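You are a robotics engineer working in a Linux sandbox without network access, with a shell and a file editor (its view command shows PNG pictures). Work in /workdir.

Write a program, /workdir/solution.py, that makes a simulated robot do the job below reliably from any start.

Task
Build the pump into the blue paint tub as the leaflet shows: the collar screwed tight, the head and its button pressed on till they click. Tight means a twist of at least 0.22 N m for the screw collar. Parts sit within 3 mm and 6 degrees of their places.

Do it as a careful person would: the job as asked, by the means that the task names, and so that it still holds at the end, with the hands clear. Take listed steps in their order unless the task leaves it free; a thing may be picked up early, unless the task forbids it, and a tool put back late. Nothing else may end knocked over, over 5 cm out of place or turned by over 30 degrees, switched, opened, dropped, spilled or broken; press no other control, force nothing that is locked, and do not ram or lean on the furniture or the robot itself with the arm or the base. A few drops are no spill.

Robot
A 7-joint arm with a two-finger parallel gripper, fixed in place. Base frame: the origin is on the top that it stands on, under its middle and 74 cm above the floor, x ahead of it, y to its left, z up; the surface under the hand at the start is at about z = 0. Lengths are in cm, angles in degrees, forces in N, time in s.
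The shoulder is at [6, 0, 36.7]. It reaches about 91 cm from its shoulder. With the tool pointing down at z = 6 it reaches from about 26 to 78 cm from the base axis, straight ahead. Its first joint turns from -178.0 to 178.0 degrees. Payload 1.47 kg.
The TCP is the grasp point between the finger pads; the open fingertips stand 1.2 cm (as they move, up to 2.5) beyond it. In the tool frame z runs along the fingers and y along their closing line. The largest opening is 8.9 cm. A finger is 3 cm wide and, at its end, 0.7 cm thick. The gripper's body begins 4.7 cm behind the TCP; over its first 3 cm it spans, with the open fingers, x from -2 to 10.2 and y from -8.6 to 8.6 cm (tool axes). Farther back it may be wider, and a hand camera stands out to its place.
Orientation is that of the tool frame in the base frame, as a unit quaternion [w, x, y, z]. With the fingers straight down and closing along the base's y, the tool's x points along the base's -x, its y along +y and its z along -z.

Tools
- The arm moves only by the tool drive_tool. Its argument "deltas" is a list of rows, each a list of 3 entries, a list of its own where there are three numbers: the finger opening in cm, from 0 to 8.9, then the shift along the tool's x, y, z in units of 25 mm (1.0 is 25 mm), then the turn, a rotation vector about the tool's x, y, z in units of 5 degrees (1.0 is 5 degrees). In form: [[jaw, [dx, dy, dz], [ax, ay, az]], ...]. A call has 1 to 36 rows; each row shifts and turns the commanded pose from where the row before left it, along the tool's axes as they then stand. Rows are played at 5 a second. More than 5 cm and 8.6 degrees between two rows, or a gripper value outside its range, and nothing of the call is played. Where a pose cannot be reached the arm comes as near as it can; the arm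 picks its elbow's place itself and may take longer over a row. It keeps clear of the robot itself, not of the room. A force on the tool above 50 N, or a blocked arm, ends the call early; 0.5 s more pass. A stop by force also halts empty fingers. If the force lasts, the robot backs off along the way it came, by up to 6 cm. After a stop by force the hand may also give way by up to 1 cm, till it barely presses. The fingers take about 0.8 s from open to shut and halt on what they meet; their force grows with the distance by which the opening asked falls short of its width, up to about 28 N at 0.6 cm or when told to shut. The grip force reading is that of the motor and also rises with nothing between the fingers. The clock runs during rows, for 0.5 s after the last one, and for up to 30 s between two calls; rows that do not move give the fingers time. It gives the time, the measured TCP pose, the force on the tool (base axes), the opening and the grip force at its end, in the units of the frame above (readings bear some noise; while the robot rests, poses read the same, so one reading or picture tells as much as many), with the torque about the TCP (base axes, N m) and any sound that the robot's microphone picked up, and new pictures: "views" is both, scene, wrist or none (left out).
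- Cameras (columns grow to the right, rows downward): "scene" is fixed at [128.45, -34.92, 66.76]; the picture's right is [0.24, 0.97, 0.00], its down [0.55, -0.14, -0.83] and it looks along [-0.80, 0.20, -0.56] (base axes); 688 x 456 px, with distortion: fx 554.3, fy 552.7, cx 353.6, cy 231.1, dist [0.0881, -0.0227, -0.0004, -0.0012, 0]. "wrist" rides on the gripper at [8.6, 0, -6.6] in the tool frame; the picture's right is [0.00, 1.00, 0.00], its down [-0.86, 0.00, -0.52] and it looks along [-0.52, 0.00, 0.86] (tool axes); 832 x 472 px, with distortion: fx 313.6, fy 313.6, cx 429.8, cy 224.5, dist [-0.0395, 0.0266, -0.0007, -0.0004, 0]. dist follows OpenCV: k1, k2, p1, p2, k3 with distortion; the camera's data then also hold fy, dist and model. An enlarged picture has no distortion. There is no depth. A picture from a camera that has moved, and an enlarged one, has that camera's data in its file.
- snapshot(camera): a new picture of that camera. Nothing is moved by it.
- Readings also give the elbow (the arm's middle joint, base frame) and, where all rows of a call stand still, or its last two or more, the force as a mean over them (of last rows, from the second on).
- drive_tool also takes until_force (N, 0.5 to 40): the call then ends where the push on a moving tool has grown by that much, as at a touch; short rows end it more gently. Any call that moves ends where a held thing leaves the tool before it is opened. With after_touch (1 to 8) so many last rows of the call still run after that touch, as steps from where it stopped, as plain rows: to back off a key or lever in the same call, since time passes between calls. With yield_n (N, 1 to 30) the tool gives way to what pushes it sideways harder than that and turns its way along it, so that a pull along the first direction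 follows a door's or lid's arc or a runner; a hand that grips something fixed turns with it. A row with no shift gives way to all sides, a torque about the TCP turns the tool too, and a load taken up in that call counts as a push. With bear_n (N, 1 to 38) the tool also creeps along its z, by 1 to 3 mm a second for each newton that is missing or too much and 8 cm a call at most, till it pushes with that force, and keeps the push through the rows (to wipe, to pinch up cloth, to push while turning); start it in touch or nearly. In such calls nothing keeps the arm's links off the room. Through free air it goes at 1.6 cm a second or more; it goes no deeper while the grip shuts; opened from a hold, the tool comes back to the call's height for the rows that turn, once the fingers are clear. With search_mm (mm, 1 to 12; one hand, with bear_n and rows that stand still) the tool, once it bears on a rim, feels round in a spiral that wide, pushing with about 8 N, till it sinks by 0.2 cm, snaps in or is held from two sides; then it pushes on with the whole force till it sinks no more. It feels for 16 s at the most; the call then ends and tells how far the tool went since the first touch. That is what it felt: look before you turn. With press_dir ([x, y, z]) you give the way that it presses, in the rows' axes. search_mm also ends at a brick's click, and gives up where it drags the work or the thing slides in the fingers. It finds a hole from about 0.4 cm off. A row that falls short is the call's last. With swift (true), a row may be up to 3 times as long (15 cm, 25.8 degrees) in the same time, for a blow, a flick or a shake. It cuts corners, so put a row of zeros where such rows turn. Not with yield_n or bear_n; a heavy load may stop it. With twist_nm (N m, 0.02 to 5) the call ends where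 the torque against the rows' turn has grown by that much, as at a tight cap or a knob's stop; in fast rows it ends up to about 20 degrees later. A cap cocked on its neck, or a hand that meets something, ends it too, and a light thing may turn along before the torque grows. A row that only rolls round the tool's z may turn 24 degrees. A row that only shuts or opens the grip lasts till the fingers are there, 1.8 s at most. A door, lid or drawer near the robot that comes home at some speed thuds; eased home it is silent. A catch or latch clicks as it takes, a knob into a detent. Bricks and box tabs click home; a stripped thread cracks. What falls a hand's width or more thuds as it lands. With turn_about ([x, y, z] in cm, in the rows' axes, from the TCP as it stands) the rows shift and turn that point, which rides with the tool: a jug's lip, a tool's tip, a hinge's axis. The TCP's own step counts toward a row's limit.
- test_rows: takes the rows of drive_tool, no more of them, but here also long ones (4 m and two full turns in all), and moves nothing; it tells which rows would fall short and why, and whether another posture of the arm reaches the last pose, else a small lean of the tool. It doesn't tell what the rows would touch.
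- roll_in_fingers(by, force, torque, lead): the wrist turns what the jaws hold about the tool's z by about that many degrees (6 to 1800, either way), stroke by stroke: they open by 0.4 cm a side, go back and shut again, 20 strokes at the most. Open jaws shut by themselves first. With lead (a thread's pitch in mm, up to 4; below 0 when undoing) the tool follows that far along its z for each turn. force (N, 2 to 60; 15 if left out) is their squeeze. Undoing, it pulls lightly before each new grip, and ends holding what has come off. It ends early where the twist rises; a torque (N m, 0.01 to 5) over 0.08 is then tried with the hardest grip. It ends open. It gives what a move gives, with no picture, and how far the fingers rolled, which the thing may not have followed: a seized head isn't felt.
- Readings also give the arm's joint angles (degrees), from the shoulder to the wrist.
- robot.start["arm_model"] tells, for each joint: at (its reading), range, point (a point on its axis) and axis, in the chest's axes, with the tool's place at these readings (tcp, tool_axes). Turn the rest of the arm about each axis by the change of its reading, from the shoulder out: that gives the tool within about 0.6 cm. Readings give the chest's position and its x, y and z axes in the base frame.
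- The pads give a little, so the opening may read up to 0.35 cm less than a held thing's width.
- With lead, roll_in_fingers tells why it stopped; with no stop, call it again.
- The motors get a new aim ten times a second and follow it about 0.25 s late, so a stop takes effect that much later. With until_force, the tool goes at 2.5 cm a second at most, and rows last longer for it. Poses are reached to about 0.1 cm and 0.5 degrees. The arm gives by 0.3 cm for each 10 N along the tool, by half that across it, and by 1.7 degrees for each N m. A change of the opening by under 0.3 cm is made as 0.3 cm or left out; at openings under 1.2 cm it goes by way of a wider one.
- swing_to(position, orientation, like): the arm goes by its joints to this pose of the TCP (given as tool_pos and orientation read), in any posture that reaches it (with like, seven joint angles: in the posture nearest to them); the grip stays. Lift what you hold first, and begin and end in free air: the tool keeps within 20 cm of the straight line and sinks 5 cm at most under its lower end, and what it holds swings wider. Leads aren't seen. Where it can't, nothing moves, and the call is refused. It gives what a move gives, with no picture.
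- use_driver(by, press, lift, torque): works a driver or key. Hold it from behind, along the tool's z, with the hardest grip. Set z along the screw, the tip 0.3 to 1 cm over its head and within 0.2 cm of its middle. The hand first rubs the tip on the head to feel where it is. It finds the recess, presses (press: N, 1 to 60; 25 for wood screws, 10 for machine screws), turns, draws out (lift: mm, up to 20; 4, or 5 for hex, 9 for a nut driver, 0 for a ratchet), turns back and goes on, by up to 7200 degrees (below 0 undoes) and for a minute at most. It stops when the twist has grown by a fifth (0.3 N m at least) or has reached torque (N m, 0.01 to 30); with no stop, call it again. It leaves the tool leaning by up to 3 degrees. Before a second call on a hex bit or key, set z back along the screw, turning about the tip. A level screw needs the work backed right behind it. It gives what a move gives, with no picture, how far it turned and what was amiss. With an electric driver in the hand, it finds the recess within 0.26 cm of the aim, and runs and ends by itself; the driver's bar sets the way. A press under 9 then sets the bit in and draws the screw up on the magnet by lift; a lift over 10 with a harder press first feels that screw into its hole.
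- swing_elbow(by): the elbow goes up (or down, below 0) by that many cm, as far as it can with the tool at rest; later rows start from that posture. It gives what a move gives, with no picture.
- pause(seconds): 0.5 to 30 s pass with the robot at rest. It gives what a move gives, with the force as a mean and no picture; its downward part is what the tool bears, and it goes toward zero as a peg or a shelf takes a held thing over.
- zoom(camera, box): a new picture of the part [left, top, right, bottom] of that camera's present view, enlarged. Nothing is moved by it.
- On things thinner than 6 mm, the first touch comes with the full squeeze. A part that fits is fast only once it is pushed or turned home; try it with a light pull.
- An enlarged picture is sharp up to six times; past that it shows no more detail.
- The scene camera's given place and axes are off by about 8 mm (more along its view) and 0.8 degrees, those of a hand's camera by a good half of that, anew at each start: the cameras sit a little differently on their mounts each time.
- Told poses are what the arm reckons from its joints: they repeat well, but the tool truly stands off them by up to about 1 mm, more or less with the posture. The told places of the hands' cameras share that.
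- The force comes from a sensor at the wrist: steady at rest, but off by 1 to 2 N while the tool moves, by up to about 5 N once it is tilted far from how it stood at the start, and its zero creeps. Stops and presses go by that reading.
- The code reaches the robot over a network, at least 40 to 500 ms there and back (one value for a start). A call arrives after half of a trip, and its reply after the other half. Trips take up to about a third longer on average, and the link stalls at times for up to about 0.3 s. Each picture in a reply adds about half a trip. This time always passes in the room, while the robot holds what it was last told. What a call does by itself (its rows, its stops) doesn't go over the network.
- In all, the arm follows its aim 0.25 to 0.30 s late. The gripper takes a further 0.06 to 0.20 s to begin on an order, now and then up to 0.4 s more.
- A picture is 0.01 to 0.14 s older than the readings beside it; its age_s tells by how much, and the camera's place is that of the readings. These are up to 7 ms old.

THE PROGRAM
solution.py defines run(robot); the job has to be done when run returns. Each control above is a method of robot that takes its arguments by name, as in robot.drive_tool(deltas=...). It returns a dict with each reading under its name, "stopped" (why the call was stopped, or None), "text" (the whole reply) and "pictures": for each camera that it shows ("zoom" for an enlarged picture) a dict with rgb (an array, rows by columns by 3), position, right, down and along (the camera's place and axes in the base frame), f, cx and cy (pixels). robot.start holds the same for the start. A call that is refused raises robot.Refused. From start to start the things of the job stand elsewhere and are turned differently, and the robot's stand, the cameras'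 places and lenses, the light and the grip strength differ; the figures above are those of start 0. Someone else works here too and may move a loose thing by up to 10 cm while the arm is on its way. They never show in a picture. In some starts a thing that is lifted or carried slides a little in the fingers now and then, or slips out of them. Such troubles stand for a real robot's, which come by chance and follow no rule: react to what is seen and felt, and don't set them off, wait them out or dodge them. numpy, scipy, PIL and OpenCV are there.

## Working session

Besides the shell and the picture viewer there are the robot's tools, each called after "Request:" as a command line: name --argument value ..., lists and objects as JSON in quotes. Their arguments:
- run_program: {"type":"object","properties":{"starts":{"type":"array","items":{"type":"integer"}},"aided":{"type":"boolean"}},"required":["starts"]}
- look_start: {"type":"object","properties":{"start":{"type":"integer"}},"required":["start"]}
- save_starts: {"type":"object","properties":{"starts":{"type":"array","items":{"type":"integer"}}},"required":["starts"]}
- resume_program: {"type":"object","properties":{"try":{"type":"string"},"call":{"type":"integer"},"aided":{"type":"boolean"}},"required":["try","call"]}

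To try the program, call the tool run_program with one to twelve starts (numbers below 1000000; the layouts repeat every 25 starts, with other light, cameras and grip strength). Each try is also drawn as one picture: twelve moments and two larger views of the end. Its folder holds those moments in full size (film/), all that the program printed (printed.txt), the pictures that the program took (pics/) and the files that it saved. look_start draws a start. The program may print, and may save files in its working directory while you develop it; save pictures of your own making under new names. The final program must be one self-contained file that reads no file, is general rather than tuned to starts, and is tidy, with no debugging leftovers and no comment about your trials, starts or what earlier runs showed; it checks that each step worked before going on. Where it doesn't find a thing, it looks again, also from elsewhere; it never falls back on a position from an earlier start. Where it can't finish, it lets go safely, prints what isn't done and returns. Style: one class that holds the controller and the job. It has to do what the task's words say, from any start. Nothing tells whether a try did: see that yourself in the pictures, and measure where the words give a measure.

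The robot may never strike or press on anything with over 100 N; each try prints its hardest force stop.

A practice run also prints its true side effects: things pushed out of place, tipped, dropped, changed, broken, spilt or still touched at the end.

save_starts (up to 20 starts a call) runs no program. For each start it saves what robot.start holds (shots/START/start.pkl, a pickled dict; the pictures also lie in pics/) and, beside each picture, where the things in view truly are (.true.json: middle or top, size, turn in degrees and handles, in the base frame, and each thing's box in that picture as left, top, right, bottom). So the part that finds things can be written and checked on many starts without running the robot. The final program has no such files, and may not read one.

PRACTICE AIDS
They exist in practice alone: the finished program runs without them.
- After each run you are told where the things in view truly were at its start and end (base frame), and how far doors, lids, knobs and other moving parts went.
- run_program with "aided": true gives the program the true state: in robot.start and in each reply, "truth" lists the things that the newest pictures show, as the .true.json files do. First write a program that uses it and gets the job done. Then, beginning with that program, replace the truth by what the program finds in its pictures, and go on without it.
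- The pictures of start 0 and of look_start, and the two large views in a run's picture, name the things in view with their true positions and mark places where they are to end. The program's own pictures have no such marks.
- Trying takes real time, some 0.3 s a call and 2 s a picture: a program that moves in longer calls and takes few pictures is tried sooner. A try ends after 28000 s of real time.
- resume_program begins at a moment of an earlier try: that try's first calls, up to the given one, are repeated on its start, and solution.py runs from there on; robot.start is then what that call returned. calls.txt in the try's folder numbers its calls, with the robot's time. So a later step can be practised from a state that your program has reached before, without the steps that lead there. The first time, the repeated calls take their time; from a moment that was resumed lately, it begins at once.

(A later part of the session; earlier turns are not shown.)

```bash
cd /workdir && cat dev/p5_spot.py
```

```text
    # Finding things

    @staticmethod
    def tints(view):
        """Each pixel's colour and lightness against those of the table's wood."""
        if "tints" not in view:
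            red, green, blue = np.moveaxis(np.log(view["rgb"] + 6), 2, 0)
            tints = np.stack([red - green - 0.21, blue - green + 0.45, green - np.median(green)], -1)
            for spread in (0.2, 0.1):
                wood = (abs(tints[..., 0]) < 0.6 * spread) & (abs(tints[..., 1]) < spread)
                tints -= np.median(tints[wood], 0) if wood.mean() > 0.03 else 0
            wood &= tints[..., 2] > -0.6
            small = cv2.resize(np.dstack([tints[..., 2] * wood, wood]).astype(np.float32), None, fx=1 / 8, fy=1 / 8,
                               interpolation=cv2.INTER_AREA)
            around = cv2.resize(cv2.GaussianBlur(small, (0, 0), 4), wood.shape[::-1])
            tints[..., 2] -= around[..., 0] / (around[..., 1] + 0.02)
            view["tints"] = cv2.split(tints)
        return view["tints"]

    def likeness(self, view, colour):
        """How much each pixel is of a colour, from 0 to 1."""
        margins = [np.minimum(tint - low, high - tint) for tint, (low, high) in zip(self.tints(view), COLOURS[colour])]
        return np.clip(np.min(margins, 0) / 0.06 + 0.5, 0, 1)

    def ground(self, view):
        if "ground" not in view:
            view["ground"] = np.maximum(self.likeness(view, "wood"), self.likeness(view, "green"))
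        return view["ground"]

    def lowest(self, name, frame):
        return min(moved(frame, self.skin(piece).reshape(-1, 3))[:, 2].min() for piece in SHAPES[name])

    def rests(self, name):
        """The poses in which a thing can rest at the origin, but for a turn about the vertical."""
        frames = [pose(turn=(lean, 0, 0)) for lean in LOOKS[name][2]]
        frames = [raised(frame, -self.lowest(name, frame)) for frame in frames]
        return frames + [pose(ON_PEG * UP, (0, 3, 0))] * (name == "head")

    def spot(self, name, view, known):
        """Likely poses of a thing in one picture, as (score, pose), from its colour and its outline."""
        colour, thickness, _ = LOOKS[name]
        shape = SHAPES[name]
        centre, size = self.middle(shape)
        height, width = view["rgb"].shape[:2]
        scale = self.scale(view, self.cast(view, (width / 2, height / 2), centre[2]))
        shrink = min(1.0, max(9 / thickness, 18 / size) / scale)
        open_ = ~self.silhouette(view, known + view["hand"])
        like = self.likeness(view, colour)
        ground = self.ground(view) * (1 - like)
        layers = np.dstack([like, 1 - 0.5 * ground - 0.5 * (1 - like), like * 0 + 1]) * open_[..., None]
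        layers = cv2.resize(layers, None, fx=shrink, fy=shrink, interpolation=cv2.INTER_AREA)
        small = dict(view, f=view["f"] * shrink, centre=(view["centre"] + 0.5) * shrink - 0.5)
        blur = 0.3 * thickness * scale * shrink
        blob = cv2.GaussianBlur(layers[..., 0], (0, 0), blur)
        blob *= cv2.GaussianBlur(layers[..., 2] - layers[..., 1], (0, 0), 3 * blur) + 0.1
        peaks = np.argwhere((blob == cv2.dilate(blob, np.ones((int(4 * blur) | 1,) * 2))) & (blob > 0.12))
        found = []
        for row, column in sorted(peaks, key=lambda peak: -blob[tuple(peak)])[:6]:
            for rest in self.rests(name):
                def trial(yaw, rest=rest, pixel=(column, row)):
                    return *self.match(shape, spin(yaw) @ rest, small, layers, np.array(pixel)), yaw
                if len(shape) == 1 and abs(rest[2, 2]) > 0.999:
                    found.append(trial(0.0)[:2])
                    continue
                coarse = sorted(map(trial, np.arange(0, 360, 20.0)), key=lambda each: -each[0])
                for best in coarse[:2] if coarse[0][0] > 0.2 else []:
                    for step in (8, 4, 2):
                        pixel = np.round(self.project(small, moved(best[1], centre))[0]).astype(int)
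                        trials = [trial(best[2] + k * step, rest, pixel) for k in (-1, 0, 1)]
                        best = max(trials, key=lambda each: each[0])
                    found.append(best[:2])
        return sorted((each for each in found if each[0] > 0.25), key=lambda each: -each[0])

    def match(self, shape, frame, view, layers, pixel):
        """Slides a shape's silhouette about a pixel to where its colour fills it and the table surrounds it."""
        centre, size = self.middle(shape)
        centre = moved(frame, centre)[0]
        there = self.cast(view, pixel, centre[2])
        if np.hypot(*there[:2]) > 130:
            return 0.0, frame
        frame = pose(there - centre) @ frame
        half = int(1.25 * size * self.scale(view, there)) + 4
        play = half * 2 // 3
        mask = self.silhouette(view, self.placed(shape, frame), (2 * half + 1,) * 2, pixel - half).astype(np.float32)
        band = cv2.dilate(mask, np.ones((7, 7))) - cv2.dilate(mask, np.ones((3, 3)))
        shift = np.float32([[1, 0, half + play - pixel[0]], [0, 1, half + play - pixel[1]]])
        like, other, seen = cv2.split(cv2.warpAffine(layers, shift, (2 * (half + play) + 1,) * 2))

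        def mean(layer, region, least):
            total, count = (cv2.matchTemplate(image, region, cv2.TM_CCORR) for image in (layer, seen))
            return total / np.maximum(count, least * region.sum() + 1e-6)

        score = mean(like, mask, 0.8) + mean(seen - other, band, 0.6) - 1
        best = np.array(np.unravel_index(score.argmax(), score.shape)[::-1])
        return float(score.max()), pose(self.cast(view, pixel + best - play, centre[2]) - there) @ frame

    def grounded(self, name, frame, view):
        """A guess at the table's height, slid along the line of sight onto a rack's plate if one is under it."""
        centre = moved(frame, self.middle(SHAPES[name])[0])[0]
        way = self.lens(view)[:3, 3] - centre
        shift = way * PLATE / way[2]
        racks = [self.things[rack] for rack in RACKS if rack in self.things]
        if name in STEPS and self.lowest(name, frame) < 1 and any(
                np.all(abs((centre + shift - rack[:3, 3]) @ rack[:3, :2]) < [3.5, 11.5]) for rack in racks):
            return pose(shift) @ frame
        return frame

    @staticmethod
    def play_of(name, frame):
        """How far a resting thing's first guess may be off, in its three shifts and three turns."""
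        if name not in STEPS:
            return [1, 1, 0.02, 0, 0, 0 if name == "tub" else 5]
        standing = lean_of(frame) % 179.9 < 0.2 and name != "head"
        if standing:
            return [1, 1, 0.2 if name == "ball" else 0.04, 0, 0, 0]
        if name == "spring" and abs(lean_of(frame) - 90) < 0.2:  # its gleams would feign a slant
            return [1, 1, 0.05, 0, 0, 8]
        return [1, 1, 0.3, 3, 3, 8]

    def screens(self, *skip):
        return [piece for name in self.things if name not in (*skip, "wall", "column") for piece in self.shape_of(name)]

    def sees(self, view, point, border=3):
        lens = self.lens(view)
        return self.within(view, self.project(view, point), border) & ((point - lens[:3, 3]) @ lens[:3, 2] > 1)

    def doubt(self, name, frame, views):
        """How far a part's surroundings speak against it: neither table nor rack, or for the ball, more steel."""
        radius = self.middle(SHAPES[name])[1] + 1
        ring = self.centre_of(name, frame) * [1, 1, 0] + radius * level(np.arange(0, 360, 10.0))
        screens, shares = self.screens(name, *RACKS) + self.placed(SHAPES[name], frame), [np.ones(4)]
        for view in views:
            open_ = self.sees(view, ring) & ~self.blocked(screens + view["hand"], ring, self.lens(view)[:3, 3])
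            shares.append(self.sample(self.ground(view), self.project(view, ring[None]))[0, open_])
        halos = [self.halo(frame, view) for view in views if name == "ball" and self.sees(view, frame[:3, 3])]
        return max(0.0, 0.9 - np.concatenate(shares).mean()) * (name in STEPS) + 2 * min(halos, default=0.0)

    def halo(self, frame, view):
        """How much steel and how many gleams lie right round the ball's outline, as they do on the spring's coils."""
        centre, eye = self.centre_of("ball", frame), self.lens(view)[:3, 3]
        rings = np.multiply.outer([0.9, 1.0, 1.1, 1.2], level(np.arange(0, 360, 5.0)))
        rings = moved(self.pointing(centre, eye - centre), rings)
        pixels, screens = self.project(view, rings), self.screens("ball", "spring", *RACKS) + view["hand"]
        open_ = cv2.distanceTransform(np.uint8(~self.silhouette(view, screens)), cv2.DIST_L2, 3)
        open_ = self.sample(open_, pixels) > 0.4 * self.scale(view, centre)
        tones = self.sample(view["tone"], pixels)
        gleams = np.linalg.norm(tones - np.roll(tones, 1, 1), axis=2) > 14
        steel = self.sample(self.likeness(view, "steel"), pixels)
        return (steel * open_).mean() + max(0.0, (gleams * open_).mean() - 0.15)

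    def coloured(self, name, frame, views):
        """How much of a part's surface, as far as it would show, has the part's colour in the best of the views."""
        shape, shares = self.placed(SHAPES[name], frame), [0.0]
        rings = self.skin(shape[0])
        points = np.vstack([rings[:-1] + k * (rings[1:] - rings[:-1]) for k in (0.3, 0.5, 0.7)]).reshape(-1, 3)
        for view in views:
            screens = [*shape, *self.screens(name), *view["hand"]]
            shown = self.sees(view, points) & ~self.blocked(screens, points, self.lens(view)[:3, 3])
            like = self.sample(self.likeness(view, LOOKS[name][0]), self.project(view, points[None]))[0, shown]
            shares.append(like.sum() / max(len(like), 20))
        return max(shares)

    def find(self, name, views, hints=()):
        """The likely poses of a thing in some pictures, as (score, pose), best first; hints are poses to try too."""
        known, screens = self.screens(name, *(RACKS if name in STEPS else ())), self.screens(name)
        guesses = [(score, self.grounded(name, frame, view))
                   for view in views for score, frame in self.spot(name, view, known)[:6]]
        found, tried = [], []
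        for score, frame in sorted(guesses + [(0.5, hint) for hint in hints], key=lambda guess: -guess[0]):
            if len(tried) < 8 and all(abs(frame - other).max() > 0.3 for other in tried):
                tried.append(frame)
                showing = [view for view in views if self.sees(view, frame[:3, 3], -30)]
                frame = self.fit(SHAPES[name], frame, showing, self.play_of(name, frame), 0.6, screens)
                shown = self.support(SHAPES[name], frame, showing, screens)
                found.append((0.5 * score + shown - 1.2 * self.doubt(name, frame, showing), frame))
        return sorted(found, key=lambda each: -each[0])

    def pin_down(self, name, frame, view, others):
        """Lays a resting part on a close view, with its depth from other views too; gives its pose and support."""
        shape, screens, play = SHAPES[name], self.screens(name), self.play_of(name, frame)
        best = None, -1.0
        for views in ([view], [view, *others], [view, *others]):
            frame = self.fit(shape, frame, views, play, 0.5, screens)
            frame = raised(frame, max(0.0, -0.1 - self.lowest(name, frame)))
            near = self.fit(shape, frame, [view], np.minimum(play, SLIGHT), 0.2, screens)
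            shown = self.support(shape, near, [view], screens)
            if shown > best[1] - 0.08:
                best = near, shown
        if name == "spring" and best[1] < 0.72:  # its coils can be taken for its ends
            centre, shifts = self.centre_of(name, best[0]), np.linspace(-0.8, 0.8, 5)
            x, y, yaw = grid(shifts, shifts, [0, -7, 7] if play[5] else [0])
            for start in pose(centre + np.c_[x, y, 0 * x], np.outer(yaw, UP)) @ pose(-centre) @ best[0]:
                near = self.fit(shape, start, [view], np.minimum(play, [0.3, 0.3, 0.02, 1, 1, 4]), 0, screens)
                best = max(best, (near, self.support(shape, near, [view], screens)), key=lambda each: each[1])
        return best

    def propped(self, name, centre, views):
        """Lays a part at any slant about a place on views from several sides; gives its pose and the least support.

        Out of many poses, those are kept and varied in which most of its surface has its colour in all the views.
        """
        shape, screens, dice = SHAPES[name], self.screens(name), np.random.default_rng(0)
        own, size = self.middle(shape)
        rings = [self.skin(piece, 10) for piece in shape]
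        points = np.vstack([np.vstack([ring, (ring[1:] + ring[:-1]) / 2]).reshape(-1, 3) for ring in rings]) - own
        layers = [cv2.GaussianBlur(self.likeness(view, LOOKS[name][0]), (0, 0), 0.2 * self.scale(view, centre))
                  for view in views]
        frames = pose(centre, dice.uniform(-180, 180, (60, 1, 3)))
        for step in (1.5, 1, 1, 0.7, 0.5, 0.3, 0.2, 0.1):
            shifts, turns = step * dice.normal(size=(2, 60, 50, 3)) * (np.arange(50) > 0)[:, None]
            frames = frames @ pose(0.5 * shifts, 60 * turns / size)
            score = np.zeros((60, 50))
            for view, layer in zip(views, layers):
                pixels = self.project(view, moved(frames.reshape(-1, 4, 4), points))
                spread = (pixels - pixels.mean(1, keepdims=True)) / self.scale(view, centre)
                area = np.sqrt(np.linalg.det(np.swapaxes(spread, 1, 2) @ spread))
                score += ((self.sample(layer, pixels).mean(1) - 0.4) * area).reshape(60, 50)
            frames = frames[np.arange(60), score.argmax(1), None]
        found, tried = [], []
        for frame in frames[np.argsort(-score.max(1)), 0]:
            axes = frame[:3, ::2] if name == "head" else frame[:3, 2]
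            if len(tried) < 6 and all(abs(axes - other).max() > 0.25 for other in tried):
                tried.append(axes)
                frame = frame @ pose(-own)
                for slack in (0.5, 0, 0):
                    frame = self.fit(shape, frame, views, [0.5, 0.5, 0.5, 8, 8, 8], slack, screens)
                found.append((frame, min(self.support(shape, frame, [view], screens) for view in views)))
        return max(found, key=lambda each: each[1])

    def find_leaflet(self, views, guess, spans):
        """Lays the leaflet's border and its blue prints on the pictures, in ever finer steps; gives score and pose."""
        def face(across, up):
            return np.stack(np.broadcast_arrays(across, -9.65 + 0.498 * up, 0.3 + 0.867 * up), -1).reshape(-1, 3)

        def border(out):
            return np.vstack([face(np.linspace(-19, 19, 8), np.array([[-out], [30.2 + out]])),
                              face(np.array([[-21 - out], [21 + out]]), np.linspace(2, 28, 6))])

        frames, prints = guess[None], face(np.array([-15.1, 5.2, 13.4, 16.8]), np.array([23.5, 3.5, 4.8, 4.8]))
        for span, step, turn, notch in spans:
            shifts, turns = np.arange(-span, span + 0.01, step), np.arange(-turn, turn + 0.01, notch)
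            x, y, yaw = grid(shifts, shifts, turns)
            frames = (frames[:, None] @ pose(np.c_[x, y, 0 * x], np.outer(yaw, UP))).reshape(-1, 4, 4)
            score = np.zeros(len(frames))
            for view in views:
                eye, blur = self.lens(view)[:3, 3], 0.3 * step * self.scale(view, guess[:3, 3] + 13 * UP)
                facing = ((eye - frames[:, :3, 3]) * (frames[:, :3, :3] @ [0, -0.867, 0.498])).sum(1) > 20
                inset = max(0.3, 0.6 * step)
                for colour, points, weight in (("paper", border(-inset), 1), ("paper", border(inset), -1),
                                               ("blue", prints, 0.7 * (step > 0.9))):
                    layer = cv2.GaussianBlur(self.likeness(view, colour), (0, 0), np.clip(blur, 0.5, 12))
                    pixels = self.project(view, moved(frames, points))
                    columns, rows = np.moveaxis(np.clip(pixels, 0, np.array(layer.shape[::-1]) - 1).astype(int), -1, 0)
                    score += weight * facing * ((layer[rows, columns] - 0.5) * self.within(view, pixels)).mean(1)
            frames, best = frames[np.argsort(-score)[:6]], score.max()
        return best, frames[0]
```

```bash
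cd /workdir && cat dev/p7_look.py
```

```text
    # Looking

    def hand_shape(self):
        """The fingers and the gripper's body where they are now, as far as they hide things."""
        half = (GRIPS[self.held][0] if self.held else self.reading["gripper_width"]) / 2
        tip = fingertip(2 * half)
        finger = prism([(half, tip - 7), (half + 4.2, tip - 7), (half + 0.75, tip), (half, tip)], 1.55)
        return self.placed([finger, dict(finger, frame=spin(180)), slab(3.8, -6, 6, -24, -4.7)], self.tool)

    def zoom_on(self, camera, point, radius):
        """An enlarged picture of what lies within a radius of a point."""
        whole = self.cameras[camera]
        if camera == "wrist":
            whole = dict(whole, told=self.tool @ whole["told"])
        size = np.array(whole["rgb"].shape[1::-1])
        half = size * np.clip(radius * self.scale(whole, point) / size[1], 1 / 12, 1 / 2)
        centre = np.clip(self.project(whole, point), half, size - half)
        reply = self.robot.zoom(camera=camera, box=np.r_[centre - half, centre + half].round().astype(int).tolist())
        return dict(self.view_of(camera, reply["pictures"]["zoom"]), hand=self.hand_shape())

    def both_views(self, point, radius):
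        return [self.zoom_on("wrist", point, radius), self.zoom_on("scene", point, radius + 2.5)]

    def look_at(self, point, radius, distance, slant=0, side=None, yaw=None, skip=()):
        """Takes the hand's camera to a distance from a point and gives its picture of it.

        As far as the arm and the room allow, it looks from slant off the vertical, from the heading side, and with
        the hand turned to yaw. Things other than those in skip are kept out of the line of sight.
        """
        mount = self.cameras["wrist"]["told"] @ self.mounts["wrist"]
        yaws, tilts = grid(np.arange(0, 360, 20), np.arange(-32, 77, 12))
        frames = hand_frame(yaws, tilts)
        outward = -frames[:, :3, :3] @ mount[:3, :3] @ unit(np.array([0, -0.27, 1]))
        eyes = point + distance * outward
        frames[:, :3, 3] = eyes - frames[:, :3, :3] @ mount[:3, 3]
        angles, cost = self.rate(frames, self.opening, 0)
        cost += ((np.degrees(np.arccos(outward[:, 2])) - slant) / 12) ** 2 + abs(angles - self.angles).max(1) / 150
        cost += 20 * self.blocked(self.screens(*skip, self.held), point, eyes)
        cost += np.where(self.hand_room(frames, self.opening) > 2.5, 0, np.inf)
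        cost += 0 if side is None else (wrapped(heading(outward) - side) / 30) ** 2
        cost += 0 if yaw is None else (wrapped(yaws - yaw) / 20) ** 2
        self.travel_to_best(frames, angles, cost)
        return self.zoom_on("wrist", point, radius)

    def sweep(self, around, radius, slant=0):
        """Pictures that between them show the table within a radius of a point, as far as the arm reaches."""
        x, y = grid(np.arange(-12, 97, 6.0), np.arange(-96, 97, 6.0))
        spots = np.c_[x, y, 0 * x + 1.5]
        free = self.room(spots[:, None], 0.0, (*STEPS, *RACKS)) > 1
        spots = spots[free & (abs(np.hypot(x, y) - 57) < 41) & (np.hypot(x - around[0], y - around[1]) < radius)]
        views = []
        for _ in range(14):
            apart = np.linalg.norm(spots[:, None] - spots, axis=2)
            crowd = (apart < 24).sum(1)
            if crowd.max(initial=0) < (3 if views else 1):
                break
            aim = (crowd - 0.02 * (apart * (apart < 24)).sum(1) / crowd).argmax()
            seen = apart[aim] < 9
            with contextlib.suppress(Setback):
                views.append(self.look_at(spots[aim], 22, 52, slant, skip=STEPS))
                eye = self.lens(views[-1])[:3, 3]
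                seen |= self.sees(views[-1], spots, 12) & ~self.blocked(self.screens(*STEPS, *RACKS), spots, eye)
            spots = spots[~seen]
        return views

    def standing_aside(self):
        """Leaves the arm where it is, then draws it in and turns it aside, ever farther; tells if it has moved."""
        start = self.angles
        yield False
        for turn in (0, 35, -35, 70, -70):
            goal = np.r_[start[0] + turn, DRAWN_IN, start[6]]
            with contextlib.suppress(Setback):
                self.travel(self.chain(goal[None])[0][0], goal)
            yield True

    def find_tub(self):
        """Finds the tub and the leaflet roughly, with the arm out of the way if it hides them."""
        best = 0.0
        for aside in self.standing_aside():
            views = [self.zoom_on(camera, 0 * UP, 1000) for camera in ("scene", "wrist")[:1 + aside]]
            known, self.things = self.things, {name: self.things[name] for name in ("stand", "column")}
            tubs, self.things = self.find("tub", views), known
            if tubs and tubs[0][0] > 0.6:
                spans = [(60, 4, 180, 10), (4, 1.5, 9, 3), (1.5, 0.5, 3, 1)]
                score, leaflet = self.find_leaflet(views, tubs[0][1], spans)
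                if score > best:
                    best = score
                    self.things.update(tub=tubs[0][1], leaflet=leaflet, wall=leaflet)
                if score > 0.3:
                    break
        if "tub" not in self.things:
            raise Setback("the tub was not found")

    def tune_camera(self, views, play, mount_play, depths):
        """Corrects a camera's mount and the tub's place by views of the tub; gives the least support among them.

        It begins at several depths for how far the camera is off along its view, since the tub's rings look alike.
        """
        shape, camera, trials = SHAPES["tub"], views[0]["camera"], []
        for depth in depths:
            self.mounts[camera] = pose(depth * UP)
            tub = self.fit(shape, self.things["tub"], views, [*play[:2], 0, 0, 0, 0], 4)
            for slack in (6, 2, 0.5):
                tub = self.fit(shape, tub, views, play, slack, mount_play=mount_play)
            supports = [self.support(shape, tub, [view]) for view in views]
            trials.append((np.mean(supports) - abs(depth) / 200, min(supports), tub, self.mounts[camera]))
        _, shown, self.things["tub"], self.mounts[camera] = max(trials, key=lambda trial: trial[0])
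        self.report("tuned", [shown] + [trial[0] for trial in trials])  # dev
        return shown

    def tune_cameras(self):
        """Corrects the cameras' mounts, and the tub's place, by pictures of the tub from all round."""
        rough = self.things["tub"][:3, 3]
        found = self.find("tub", [self.look_at(rough + 8 * UP, 20, 42, skip=["tub"])])
        if found and found[0][0] > 0.5:
            for name in ("tub", "leaflet", "wall"):
                self.things[name] = pose(found[0][1][:3, 3] - rough) @ self.things[name]
        middle = self.things["tub"][:3, 3] + 8 * UP
        views = [self.look_at(middle, 9, distance, slant, yaw=heading(middle) + turn, skip=["tub"])
                 for turn, slant, distance in ((-120, 0, 36), (-60, 25, 30), (0, 10, 40), (60, 25, 30), (120, 0, 36))]
        if self.tune_camera(views, [2, 2, 0.15, 0, 0, 0], [0.5] * 6, (0, -1, 1, -2, 2)) < 0.35:
            self.mounts["wrist"] = pose()
            raise Setback("the tub did not look the same from all sides")
        best = 0.0, pose()
        for _ in self.standing_aside():
            scene = self.zoom_on("scene", self.things["tub"][:3, 3] + 8 * UP, 14)
            shown = self.tune_camera([scene], [0] * 6, [0.8, 0.8, 1.2, 0.6, 0.6, 0.6], (0, -2.5, 2.5))
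            best = max(best, (shown, self.mounts["scene"]), key=lambda each: each[0])
            self.mounts["scene"] = best[1]
            if shown > 0.65:
                break

    def survey(self):
        """Finds the tub and the leaflet, tunes the cameras, and maps the table."""
        self.find_tub()
        self.tune_cameras()
        views = self.sweep(self.things["tub"][:3, 3], 54)
        leaflet = self.find_leaflet(views, self.things["leaflet"], [(5, 1, 4, 2), (1, 0.25, 1.5, 0.5)])[1]
        for slack in (1.5, 1.5):
            leaflet = self.fit(SHAPES["leaflet"], leaflet, views, [1, 1, 0, 0, 0, 1.5], slack, self.screens("leaflet"))
        self.things.update(leaflet=leaflet, wall=leaflet)
        for name in LOOKS:
            found = self.find(name, views) if name != "tub" else None
            if found and found[0][0] > 0.6:
                self.things[name] = found[0][1]
        self.table = self.bare_table(views)

    def bare_table(self, views):
        """Places all over the table, as far as the views show it, that are well inside its edges."""
        x, y = grid(np.arange(-12, 97, 2.5), np.arange(-96, 97, 2.5))
        spots, votes = np.c_[x, y, 0 * x], 0.0
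        for view in views:
            shown = self.sees(view, spots) & ~self.blocked(self.screens(), spots, self.lens(view)[:3, 3])
            votes += shown * (self.sample(self.ground(view), self.project(view, spots[None]))[0] - 0.5)
        corners = [self.skin(piece, 8).reshape(-1, 3) for piece in self.screens("stand", "ball", "spring")]
        hull = cv2.convexHull(np.vstack(corners)[:, :2].astype(np.float32))
        table = (votes > 0) | np.array([cv2.pointPolygonTest(hull, (x, y), False) > 0 for x, y, _ in spots])
        table = cv2.medianBlur(table.reshape(len(set(y)), -1).astype(np.uint8), 3)
        return spots[cv2.distanceTransform(table, cv2.DIST_L2, 5).ravel() * 2.5 > 12]

    def refresh(self, view, skip):
        """Brings the map up to date on the loose things that have come into a picture or have moved in it."""
        for name in LOOKS:
            if name in self.built or name in (skip, "ball"):
                continue
            known = name in self.things and self.sees(view, self.centre_of(name))
            if not known or self.support(SHAPES[name], self.things[name], [view], self.screens(name)) < 0.25:
                found = self.find(name, [view])
                if found and found[0][0] > (0.85 if known else 1.0):
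                    self.things[name] = found[0][1]

    def searches(self, name):
        """Sets of pictures in which to seek a part: first where it was last, then ever farther afield."""
        tub = self.things["tub"][:3, 3]
        if name in self.things:
            self.lost[name] = self.centre_of(name)
            self.things.pop(name)
        last = self.lost.get(name, tub) * [1, 1, 0]
        if name in self.lost:
            with contextlib.suppress(Setback):
                view = self.look_at(last, 15, 38, skip=STEPS)
                self.refresh(view, name)
                yield [view]
            yield self.sweep(last, 25)
        yield self.sweep(tub, 54, 20)
        yield self.sweep(tub, 90)

    def borne_out(self, name, frame, views):
        """The support that the best of some views gives to a resting part's pose."""
        play, screens = np.minimum(self.play_of(name, frame), SLIGHT), self.screens(name)
        return max((self.measure(SHAPES[name], frame, [view], play, 0.2, screens)[1] for view in views), default=0.0)

    def sightings(self, name):
        """Poses in which a loose part shows from close by: each with how far it is beyond doubt, and its pictures."""
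        size = self.middle(SHAPES[name])[1]
        for views in self.searches(name):
            visited = []
            for score, guess in self.find(name, views):
                centre = self.centre_of(name, guess)
                if score < 0.45 or len(visited) > 3 or any(np.linalg.norm(centre - other) < 3 for other in visited):
                    continue
                visited.append(centre)
                with contextlib.suppress(Setback):
                    close = self.look_at(centre, size + 2.5, 20 + size, 32)
                    others = [view for view in views if self.sees(view, centre)]
                    rough = self.find(name, [close], [guess])[:3]
                    found = [self.pin_down(name, frame, close, others) for _, frame in rough]
                    frame, shown = max(found, key=lambda each: each[1] + 0.4 * self.borne_out(name, each[0], others))
                    self.report(name, score, [(frame, shown + 1e-3)] + [e for e in found if e[0] is not frame], close)  # dev
                    if name == "piston":  # yellow makes faint edges on wood, and nothing else is yellow
                        shown += 0.2 * self.coloured(name, frame, [close])
                    yield shown - 0.55 - 0.5 * self.doubt(name, frame, [close]), frame, [close, *others]

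    def locate(self, name):
        """Finds a loose part: its first plain sighting where three grips have not failed, or else the best of all."""
        best = -0.15, None, []
        for margin, frame, sights in self.sightings(name):
            centre = self.centre_of(name, frame)
            if sum(np.hypot(*(each[:2, 3] - centre[:2])) < 3.5 for each in self.tried) > 2:
                margin = min(margin, -0.05)
            best = max(best, (margin, frame, sights), key=lambda each: each[0])
            if margin > 0:
                break
        if not best[2]:
            raise Setback(f"the {name} was not found")
        _, self.things[name], self.sights = best

    def report(self, *what):  # dev
        pass  # dev
  # dev
    def measure(self, shape, frame, views, play, slack, screens, axes=np.eye(3)):
        """Fits a shape to those of the views that show it; gives its pose and the best view's support."""
        fitted = self.fit(shape, frame, views, play, slack, screens, axes)
        supports = [self.support(shape, fitted, [view], screens) for view in views]
        if len(views) > 1 and min(supports) < 0.3:
            options = [self.measure(shape, frame, [view], play, slack, screens, axes) for view in views]
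            return max(options, key=lambda option: option[1])
        return fitted, max(supports)

    def measure_part(self, name, frame, views, play, slack):
        """Fits a part to the views; the head also at other turns about its axis, till its spout fits too."""
        shape, screens, best = SHAPES[name], self.screens(name), (-1.0, None, 0.0)
        if name != "head":
            return self.measure(shape, frame, views, play, slack, screens)
        for turn in sorted(np.arange(-180, 180, 4.0), key=abs):
            if best[0] < max(0.45, 0.7 - abs(turn) / 100):
                fitted, shown = self.measure(shape, frame @ spin(turn), views, play, slack, screens)
                hiding = screens + self.placed(shape[:1], fitted)
                spout = max(self.support(shape[1:], fitted, [view], hiding) for view in views)
                best = max(best, (min(shown, spout) - abs(turn) / 1000, fitted, shown), key=lambda each: each[0])
        return best[1:]

    def shift_stack(self, shift):
        for name in self.built:
            self.things[name] = pose(shift * [1, 1, 0]) @ self.things[name]

    def measure_stack(self, views, slack):
        """The shift of the tub, with what is built into it, from where the map has it; and the support for that."""
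        shape = [piece for name in self.built if name not in IN_BORE for piece in self.shape_of(name)]
        frame, shown = self.measure(shape, pose(), views, [0.5, 0.5, 0, 0, 0, 0], slack, self.screens(*self.built))
        self.report("stack", frame, shown, views)  # dev
        return frame[:3, 3], shown

    def follow_tub(self):
        """Makes sure by the scene camera that the tub still stands where it did, and finds it anew if not."""
        tub = self.things["tub"][:3, 3]
        shift, shown = self.measure_stack([self.zoom_on("scene", tub + 10 * UP, 12)], 0.6)
        if shown > 0.3 and abs(shift).max() < 0.5:
            return
        for distance, radius, slant in ((45, 20, 0), (34, 11, 25), (52, 30, 15), (34, 11, 25)):
            view = self.look_at(self.things["tub"][:3, 3] + 9 * UP, radius, distance, slant, skip=[*STEPS, "tub"])
            shift, shown = self.measure_stack([view], 1.0)
            if shown > 0.45:
                self.shift_stack(shift)
                return
            stack = {name: self.things.pop(name) for name in self.built}
            found = self.find("tub", [view])
            self.things.update(stack)
            if found and found[0][0] > 0.5:
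                self.shift_stack(found[0][1][:3, 3] - self.things["tub"][:3, 3])
        raise Setback("the tub is not where it was")

    def label_heading(self):
        """The heading of the middle of the tub's label, from where its white meets the tub's blue."""
        tub, angles = self.things["tub"][:3, 3], np.arange(0, 360, 0.5)
        wall = tub + 7 * level(angles) + np.arange(4.5, 9.6, 0.5)[:, None, None] * UP
        covered = abs(wrapped(angles[:, None] - angles)) < LABEL_HALF
        votes, weights = np.zeros(len(angles)), np.zeros(len(angles))
        view = self.zoom_on("scene", tub + 7 * UP, 9)
        for looks in range(5):
            eye = self.lens(view)[:3, 3]
            hidden = self.blocked([*self.screens("tub"), *view["hand"]], wall.reshape(-1, 3), eye)
            weight = np.clip((unit(eye - wall) * level(angles)).sum(2) - 0.25, 0, 1) * self.scale(view, tub + 7 * UP)
            weight *= ~hidden.reshape(weight.shape) & self.sees(view, wall)
            votes += (weight * (1 - 2 * self.sample(self.likeness(view, "blue"), self.project(view, wall)))).sum(0)
            weights += weight.sum(0)
            score = covered @ (votes / np.maximum(weights, 20))
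            middle = heading(level(angles[score > score.max() - 0.5]).sum(0))
            if looks > 1 and score.max() - score[abs(wrapped(angles - middle)) > 4].max() > 4:
                return middle
            side = middle + (-1) ** looks * LABEL_HALF
            view = self.look_at(tub + 7 * UP + 4 * level(side), 9, 28, 50, side, skip=["tub"])
        raise Setback("the label's ends were not seen")

    def in_bore(self, name):
        """Looks down the barrel, whose bottom is black: the ball shows as a grey disc, the spring as a grey ring."""
        view = self.look_at(self.things["barrel"][:3, 3] * [1, 1, 0] + MOUTH * UP, 2.5, 18, skip=[*STEPS, "tub"])
        barrel, shown = self.measure(SHAPES["barrel"], self.things["barrel"], [view], [0.3, 0.3, 0.05, 0, 0, 0], 0.6,
                                     self.shape_of("tub"))

        def lightness(radii, height):
            rings = barrel[:3, 3] * [1, 1, 0] + np.multiply.outer(radii, level(np.arange(0, 360, 10.0))) + height * UP
            return np.median(self.sample(view["rgb"], self.project(view, rings)).mean(2))

        radii, height = IN_BORE[name]
        share = lightness(radii, height) / lightness([1.7], MOUTH)
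        self.report("bore", name, shown, share, view)  # dev
        return shown > 0.5 and 0.16 < share < 0.6

    def seated(self, name, height):
        """Looks whether a part sits on the tub's axis, upright and at a height; if so, notes its pose."""
        axis = self.things["barrel" if "barrel" in self.built else "tub"][:3, 3] * [1, 1, 0]
        frame = guess = pose(axis + (height + self.things["tub"][2, 3]) * UP) @ spin(self.label)
        if name in IN_BORE:
            there = self.in_bore(name)
        else:
            point = axis + (height + self.top_of(name) - 1) * UP
            views = self.both_views(point, 5)
            frame, shown = self.measure_part(name, guess, views, [0.2, 0.2, 0.3, 3, 3, 8 * (name == "head")], 0.4)
            self.report("seated", name, frame, shown, views)  # dev
            off = frame[:3, 3] - guess[:3, 3]
            there = np.hypot(*off[:2]) < 0.45 and -0.4 < off[2] < 0.5 and lean_of(frame) < 7
            there = there and shown > 0.6 and self.coloured(name, frame, views) > 0.3
        if there:
            self.things[name] = frame
        return there

    def in_place(self, name, heights):
        """Whether a part sits on the tub at one of some heights, as seen from here or else from two other sides."""
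        for slant in (None, 35, 50):
            if slant:
                self.follow_tub()
                top = self.things["tub"][:3, 3] + (heights[0] + self.top_of(name)) * UP
                self.look_at(top, 5, 22, slant, skip=[*STEPS, "tub"])
            if any(self.seated(name, height) for height in heights):
                return True
        return False
```

```bash
cd /workdir && cat dev/p1_geo.py dev/p2_shapes.py dev/p3_class.py; cat dev/t78.py
```

```text
def unit(v):
    return v / np.maximum(np.linalg.norm(v, axis=-1, keepdims=True), 1e-12)


def pose(shift=(0, 0, 0), turn=(0, 0, 0)):
    """The pose (or poses) that turns by a rotation vector (degrees) and then shifts."""
    shift, turn = np.broadcast_arrays(np.asarray(shift, float), np.asarray(turn, float))
    matrix = np.tile(np.eye(4), shift.shape[:-1] + (1, 1))
    matrix[..., :3, :3] = Rotation.from_rotvec(np.radians(turn).reshape(-1, 3)).as_matrix().reshape(*turn.shape, 3)
    matrix[..., :3, 3] = shift
    return matrix


def spin(angle):
    return pose(turn=np.multiply.outer(angle, UP))


def raised(frame, height, way=UP):
    return pose(np.multiply.outer(height, way)) @ frame


def moved(frame, points):
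    """Points of a frame (or of many frames) in the outer frame."""
    return points @ np.swapaxes(frame[..., :3, :3], -1, -2) + frame[..., None, :3, 3]


def turn_between(first, second):
    """The rotation vector (degrees, outer axes) that takes the first frame's axes to the second's."""
    change = second[..., :3, :3] @ np.swapaxes(first[..., :3, :3], -1, -2)
    return np.degrees(Rotation.from_matrix(change).as_rotvec())


def heading(vector):
    return np.degrees(np.arctan2(vector[..., 1], vector[..., 0]))


def lean_of(frame):
    """The angle between a frame's z and the vertical."""
    return np.degrees(np.arccos(np.clip(frame[..., 2, 2], -1, 1)))


def wrapped(angle):
    return (angle + 180) % 360 - 180


def level(angle):
    return np.stack([np.cos(np.radians(angle)), np.sin(np.radians(angle)), 0.0 * angle], -1)


def grid(*values):
    """All combinations of some values, as one flat array for each."""
    return [each.ravel() for each in np.meshgrid(*values)]


def hand_frame(yaw, tilt, place=(0, 0, 0)):
    """The tool pointing down with its camera toward yaw; a tilt above 0 lifts the camera's side."""
    return pose(place) @ spin(yaw) @ pose(turn=np.multiply.outer(tilt, [0, -1, 0])) @ pose(turn=(180, 0, 0))


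def fingertip(opening):
    """How far the fingertips stand beyond the TCP."""
    return np.sqrt(30.25 - (opening / 2 - 0.9) ** 2) - 2.99


def lathe(profile, frame=None, smooth=()):
    """A solid of revolution from its (radius, height) outline; smooth lists corners that show no edge."""
    profile = np.array(profile, float)
    size = np.round((profile.max(0) + [1, 2]) / GRAIN).astype(int)
    inside = np.zeros(size[::-1], np.uint8)
    cv2.fillPoly(inside, [np.round((profile + [0, 1]) / GRAIN * 16).astype(np.int32)], 1, shift=4)
    depth = cv2.distanceTransform(1 - inside, cv2.DIST_L2, 5) - cv2.distanceTransform(inside, cv2.DIST_L2, 5)
    return dict(profile=profile, smooth=smooth, depth=depth * GRAIN, frame=pose() if frame is None else frame)


def rod(radius, length, frame):
    return lathe([(0, 0), (radius, 0), (radius, length), (0, length)], frame)


def prism(section, half):
    """A convex (y, z) outline, counterclockwise, drawn out from x = -half to half."""
    section = np.array(section, float)
    side = unit(np.roll(section, -1, 0) - section)
    return dict(section=section, half=half, normals=side[:, ::-1] * [1, -1], frame=pose())


def slab(half, y_from, y_to, z_from, z_to):
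    return prism([(y_from, z_from), (y_to, z_from), (y_to, z_to), (y_from, z_to)], half)


def tube(outer, inner, length, y):
    return lathe([(0, 0), (outer, 0), (outer, length), (inner, length), (inner, 0.1), (0, 0.1)], pose((0, y, PLATE)))


GRAIN = 0.025
PLATE = 0.8
ON_PEG = 3.95
SHAPES = {
    "tub": [lathe([(0, 0), (7, 0), (7, 11.2), (6.4, 12.3), (2.15, 13.2), (2.15, 15), (1.65, 15), (1.65, 2), (0, 2)],
                  smooth=(1, 4, 7))],
    "barrel": [lathe([(0, 0), (0.48, 0), (0.6, 0.25), (0.6, 4.45), (1.1, 4.95), (1.1, 6.05), (1.45, 6.65),
                      (1.45, 13.48), (2.1, 13.48), (2.1, 13.9), (1.3, 13.9), (1.14, 13.7), (1.14, 7), (0, 7)],
                     smooth=(2, 12))],
    "ball": [lathe([(0.65 * np.sin(a), 0.65 - 0.65 * np.cos(a)) for a in np.linspace(0, np.pi, 13)])],
    "spring": [lathe([(0.82, 0), (1.02, 0), (1.02, 3.92), (0.82, 3.92), (0.82, 0)], smooth=(0, 4))],
    "piston": [lathe([(0, 0), (0.95, 0), (1.1, 0.15), (1.1, 1.45), (0.6, 1.45), (0.6, 8.35), (0.45, 8.53), (0, 8.53)],
                     smooth=(1, 4, 5))],
    "bush": [lathe([(0.65, 0), (0.97, 0), (1.14, 0.25), (1.14, 1.2), (1.85, 1.2), (1.85, 2), (0.65, 2), (0.65, 0)],
                   smooth=(2, 7))],
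    "collar": [lathe([(2.25, 0), (2.7, 0), (2.7, 3), (0.74, 3), (0.74, 2.7), (2.25, 2.7), (2.25, 0)],
                     smooth=(4, 5, 6))],
    "sleeve": [lathe([(0.67, 0), (1.2, 0), (1.2, 2.6), (0.67, 2.6), (0.67, 0)], smooth=(4,))],
    "head": [lathe([(0, 1.4), (0.65, 1.4), (0.65, 0), (1.2, 0), (1.2, 1.8), (1.9, 1.8), (1.9, 3.6), (1.02, 3.6),
                    (1.02, 2.9), (0, 2.9)], smooth=(1, 8)),
             rod(0.5, 5.47, pose((1.5, 0, 2.47), (0, 94.1, 0))), rod(0.5, 1.5, pose((6.96, 0, 2.08), (0, 145, 0)))],
    "button": [lathe([(0, 0), (0.85, 0), (0.98, 0.2), (0.98, 0.7), (1.5, 0.7), (1.5, 1.41), (1.2, 1.7), (0, 1.7)])],
    "well rack": [slab(3.5, -11.5, 11.5, 0, PLATE), tube(1.15, 0.7, 4.0, 8), tube(1.7, 1.25, 1.2, 0),
                  tube(0.9, 0.4, 0.7, -8)],
    "peg rack": [slab(3.5, -11.5, 11.5, 0, PLATE), rod(0.55, 4.5, pose((0, 8, PLATE))),
                 rod(0.55, 1.2, pose((0, 0, PLATE))), rod(0.75, 1.2, pose((0, -8, PLATE)))],
    "leaflet": [prism([(-9.65, 0.3), (-9.15, 0), (5.9, 26.2), (5.4, 26.5)], 21), slab(21, -9, 9.65, 0, 0.3)],
    "wall": [slab(150, 9.65, 60, -1, 150)],
    "stand": [slab(14.5, -15, 21.5, 7, 10), rod(12, 7, pose()), rod(3.5, 90, pose((-10, 16.6, 10)))],
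    "column": [rod(7.5, 33, pose((6, 0, 10)))],
}
RACKS = ("well rack", "peg rack")
STEPS = ("barrel", "ball", "spring", "piston", "bush", "collar", "sleeve", "head", "button")
# For each part: its width where it is gripped, the heights between which it has that width, the heights between
# which the fingers have to stay, and the height above which they have to stay for it to go into its place.
GRIPS = {
    "barrel": (2.9, (6.65, 13.48), (-99, 13.3), 8.0),
    "ball": (1.3, (0.55, 0.75), (-99, 99), 0.0),
    "spring": (2.04, (0, 3.92), (-99, 99), 1.6),
    "piston": (1.2, (1.45, 8.35), (1.6, 99), 4.0),
    "bush": (3.7, (1.2, 2.0), (-99, 99), 0.8),
    "collar": (5.4, (0, 3.0), (-99, 99), 0.8),
    "sleeve": (2.4, (0, 2.6), (-99, 99), 0.5),
    "head": (3.8, (1.8, 3.6), (-99, 99), 1.0),
    "button": (3.0, (0.7, 1.41), (-99, 99), 0.78),
}
# For each part: the height at which it comes to rest when put in, that of the rim under the fingers, and that of
# the top of what is built by then.
LEVELS = {
    "barrel": (1.52, 15.0, 15.0), "ball": (6.65, 15.45, 15.45), "spring": (8.55, 15.45, 15.45),
    "piston": (12.5, 15.45, 15.45), "bush": (14.22, 15.45, 21.05), "collar": (14.6, 13.3, 21.05),
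    "sleeve": (16.6, 16.6, 21.05), "head": (20.1, 19.2, 21.05), "button": (22.6, 23.2, 23.25),
}
TALL = ("piston", "head")
FASTENED = {"collar": 13.6, "head": 19.6, "button": 22.5}
# For the parts that end deep in the barrel: the radii and the height at which they show from above.
IN_BORE = {"ball": ((0.3, 0.4, 0.5), 7.3), "spring": ((0.95, 1.0, 1.05), 8.55)}
MOUTH = 15.45
PITCH = 0.4
ATTEMPTS = 7
LABEL_HALF = 84
TIGHT = 0.3
HARDEST = 45
SPREAD = 1.6
RISE = 6.0
HOVER = 2.0
OVERHANG = 4.0
CRAMPED = (7.5, (0, -12, 12, -22, 22))
TILTS = np.arange(-40, 66, 5)
STILL = np.zeros((2, 3))
SLIGHT = (0.2, 0.2, 0.02, 0.3, 0.3, 1)
DRAWN_IN = (-28, 0, 116, 0, 92)
# Colours as ranges of red and of blue against green, and of lightness: logarithms, with the table's wood as zero.
COLOURS = {
    "wood": ((-0.09, 0.1), (-0.17, 0.14), (-1, 1)),
    "white": ((-0.34, -0.08), (0.2, 0.58), (-0.15, 3)),
    "paper": ((-0.4, -0.05), (0.2, 0.7), (-0.6, 3)),
    "grey": ((-0.34, -0.1), (0.25, 0.62), (-0.7, 0.15)),
    "black": ((-0.4, 0.15), (-0.2, 0.65), (-6, -0.47)),
    "steel": ((-0.32, -0.04), (0.12, 0.55), (-6, 3)),
    "blue": ((-3, -0.1), (0.65, 4), (-6, 3)),
    "red": ((0.4, 4), (-2, 2), (-6, 3)),
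    "yellow": ((-0.15, 0.25), (-5, -0.3), (-1, 3)),
    "green": ((-1.5, -0.42), (0.05, 0.6), (-2, 3)),
}
# For each thing: its colour, its thickness, and the angles of its axis from the vertical at which it can rest.
LOOKS = {
    "tub": ("blue", 12, (0,)), "well rack": ("green", 7, (0,)), "head": ("white", 3.8, (0, 90, 180, 270)),
    "peg rack": ("green", 7, (0,)), "barrel": ("white", 2.9, (84.6,)), "collar": ("black", 5, (0, 90, 180)),
    "bush": ("grey", 3.5, (0, 53, 90, 180)), "piston": ("yellow", 1.6, (0, 94)), "sleeve": ("red", 2.4, (0, 90)),
    "button": ("blue", 2.8, (0, 45, 90, 180)), "spring": ("steel", 2.2, (0, 90)), "ball": ("steel", 1.3, (0,)),
}


class Setback(Exception):
    """A step went wrong in a way that a new look and a new attempt may mend."""


class PumpBuilder:
    """Finds the parts, moves the arm and builds the pump."""

    def __init__(self, robot):
        self.robot = robot
        self.model = {key: np.array(value, float) for key, value in robot.start["arm_model"].items()}
        self.chest = pose(robot.start["chest position"])
        self.mounts = {"wrist": pose(), "scene": pose()}  # how each camera sits off its told pose
        self.things = {"stand": pose(), "column": pose()}  # the map: each known thing's pose
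        self.lost = {}  # where a part that is not on the map was last
        self.sights = []  # pictures of the part that is to be picked
        self.table = np.zeros((0, 3))  # places on the table that are well inside its edges
        self.label = 0.0  # the heading of the middle of the tub's label
        self.built = ["tub"]
        self.held, self.hold, self.width = None, pose(), 0.0  # the part in the fingers, its pose there, their gap
        self.tried = []  # the tool poses in which the present part has been approached
        self.shoved = []  # where the fingertips have begun a shove, and its way
        self.near_seat = self.clicked = False
        self.zero = np.zeros(3)
        self.note(robot.start)
        self.opening = min(self.reading["gripper_width"], 8.9)
        self.cameras = {camera: self.view_of(camera, picture) for camera, picture in robot.start["pictures"].items()}
        self.cameras["wrist"]["told"] = np.linalg.inv(self.tool) @ self.cameras["wrist"]["told"]
from t70 import *
PumpBuilder.report=lambda *a:0
d='/workdir/runs/053_start129/'
for a,c in ((37,39),(37,41),(39,46),(45,46),(55,56),(65,66),(40,40)):
    b,V,T=state(glob.glob(d+'v%03d_*pkl'%a)[0]); V2=state(glob.glob(d+'v%03d_*pkl'%c)[0])[1]; V+=V2
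    cen=np.array(T['collar']['centre']); t=time.time()
    f,s=b.propped('collar',cen+np.random.normal(size=3)*.5,V)
    print(a,c,[round(float(heading(b.lens(v)[:3,3]-cen))) for v in V],'%.2f'%s,b.centre_of('collar',f)-cen,lean_of(f),f[:3,2],'%.1fs'%(time.time()-t))
    if a in(37,65):
        for k,v in enumerate(V):
            cv2.imwrite(f'/workdir/viz/t{a}{c}{k}.png',np.hstack([draw(b,v,[b.placed(SHAPES['collar'],f)]),cv2.cvtColor((255*b.likeness(v,'black')).astype(np.uint8),cv2.COLOR_GRAY2BGR)]))
```

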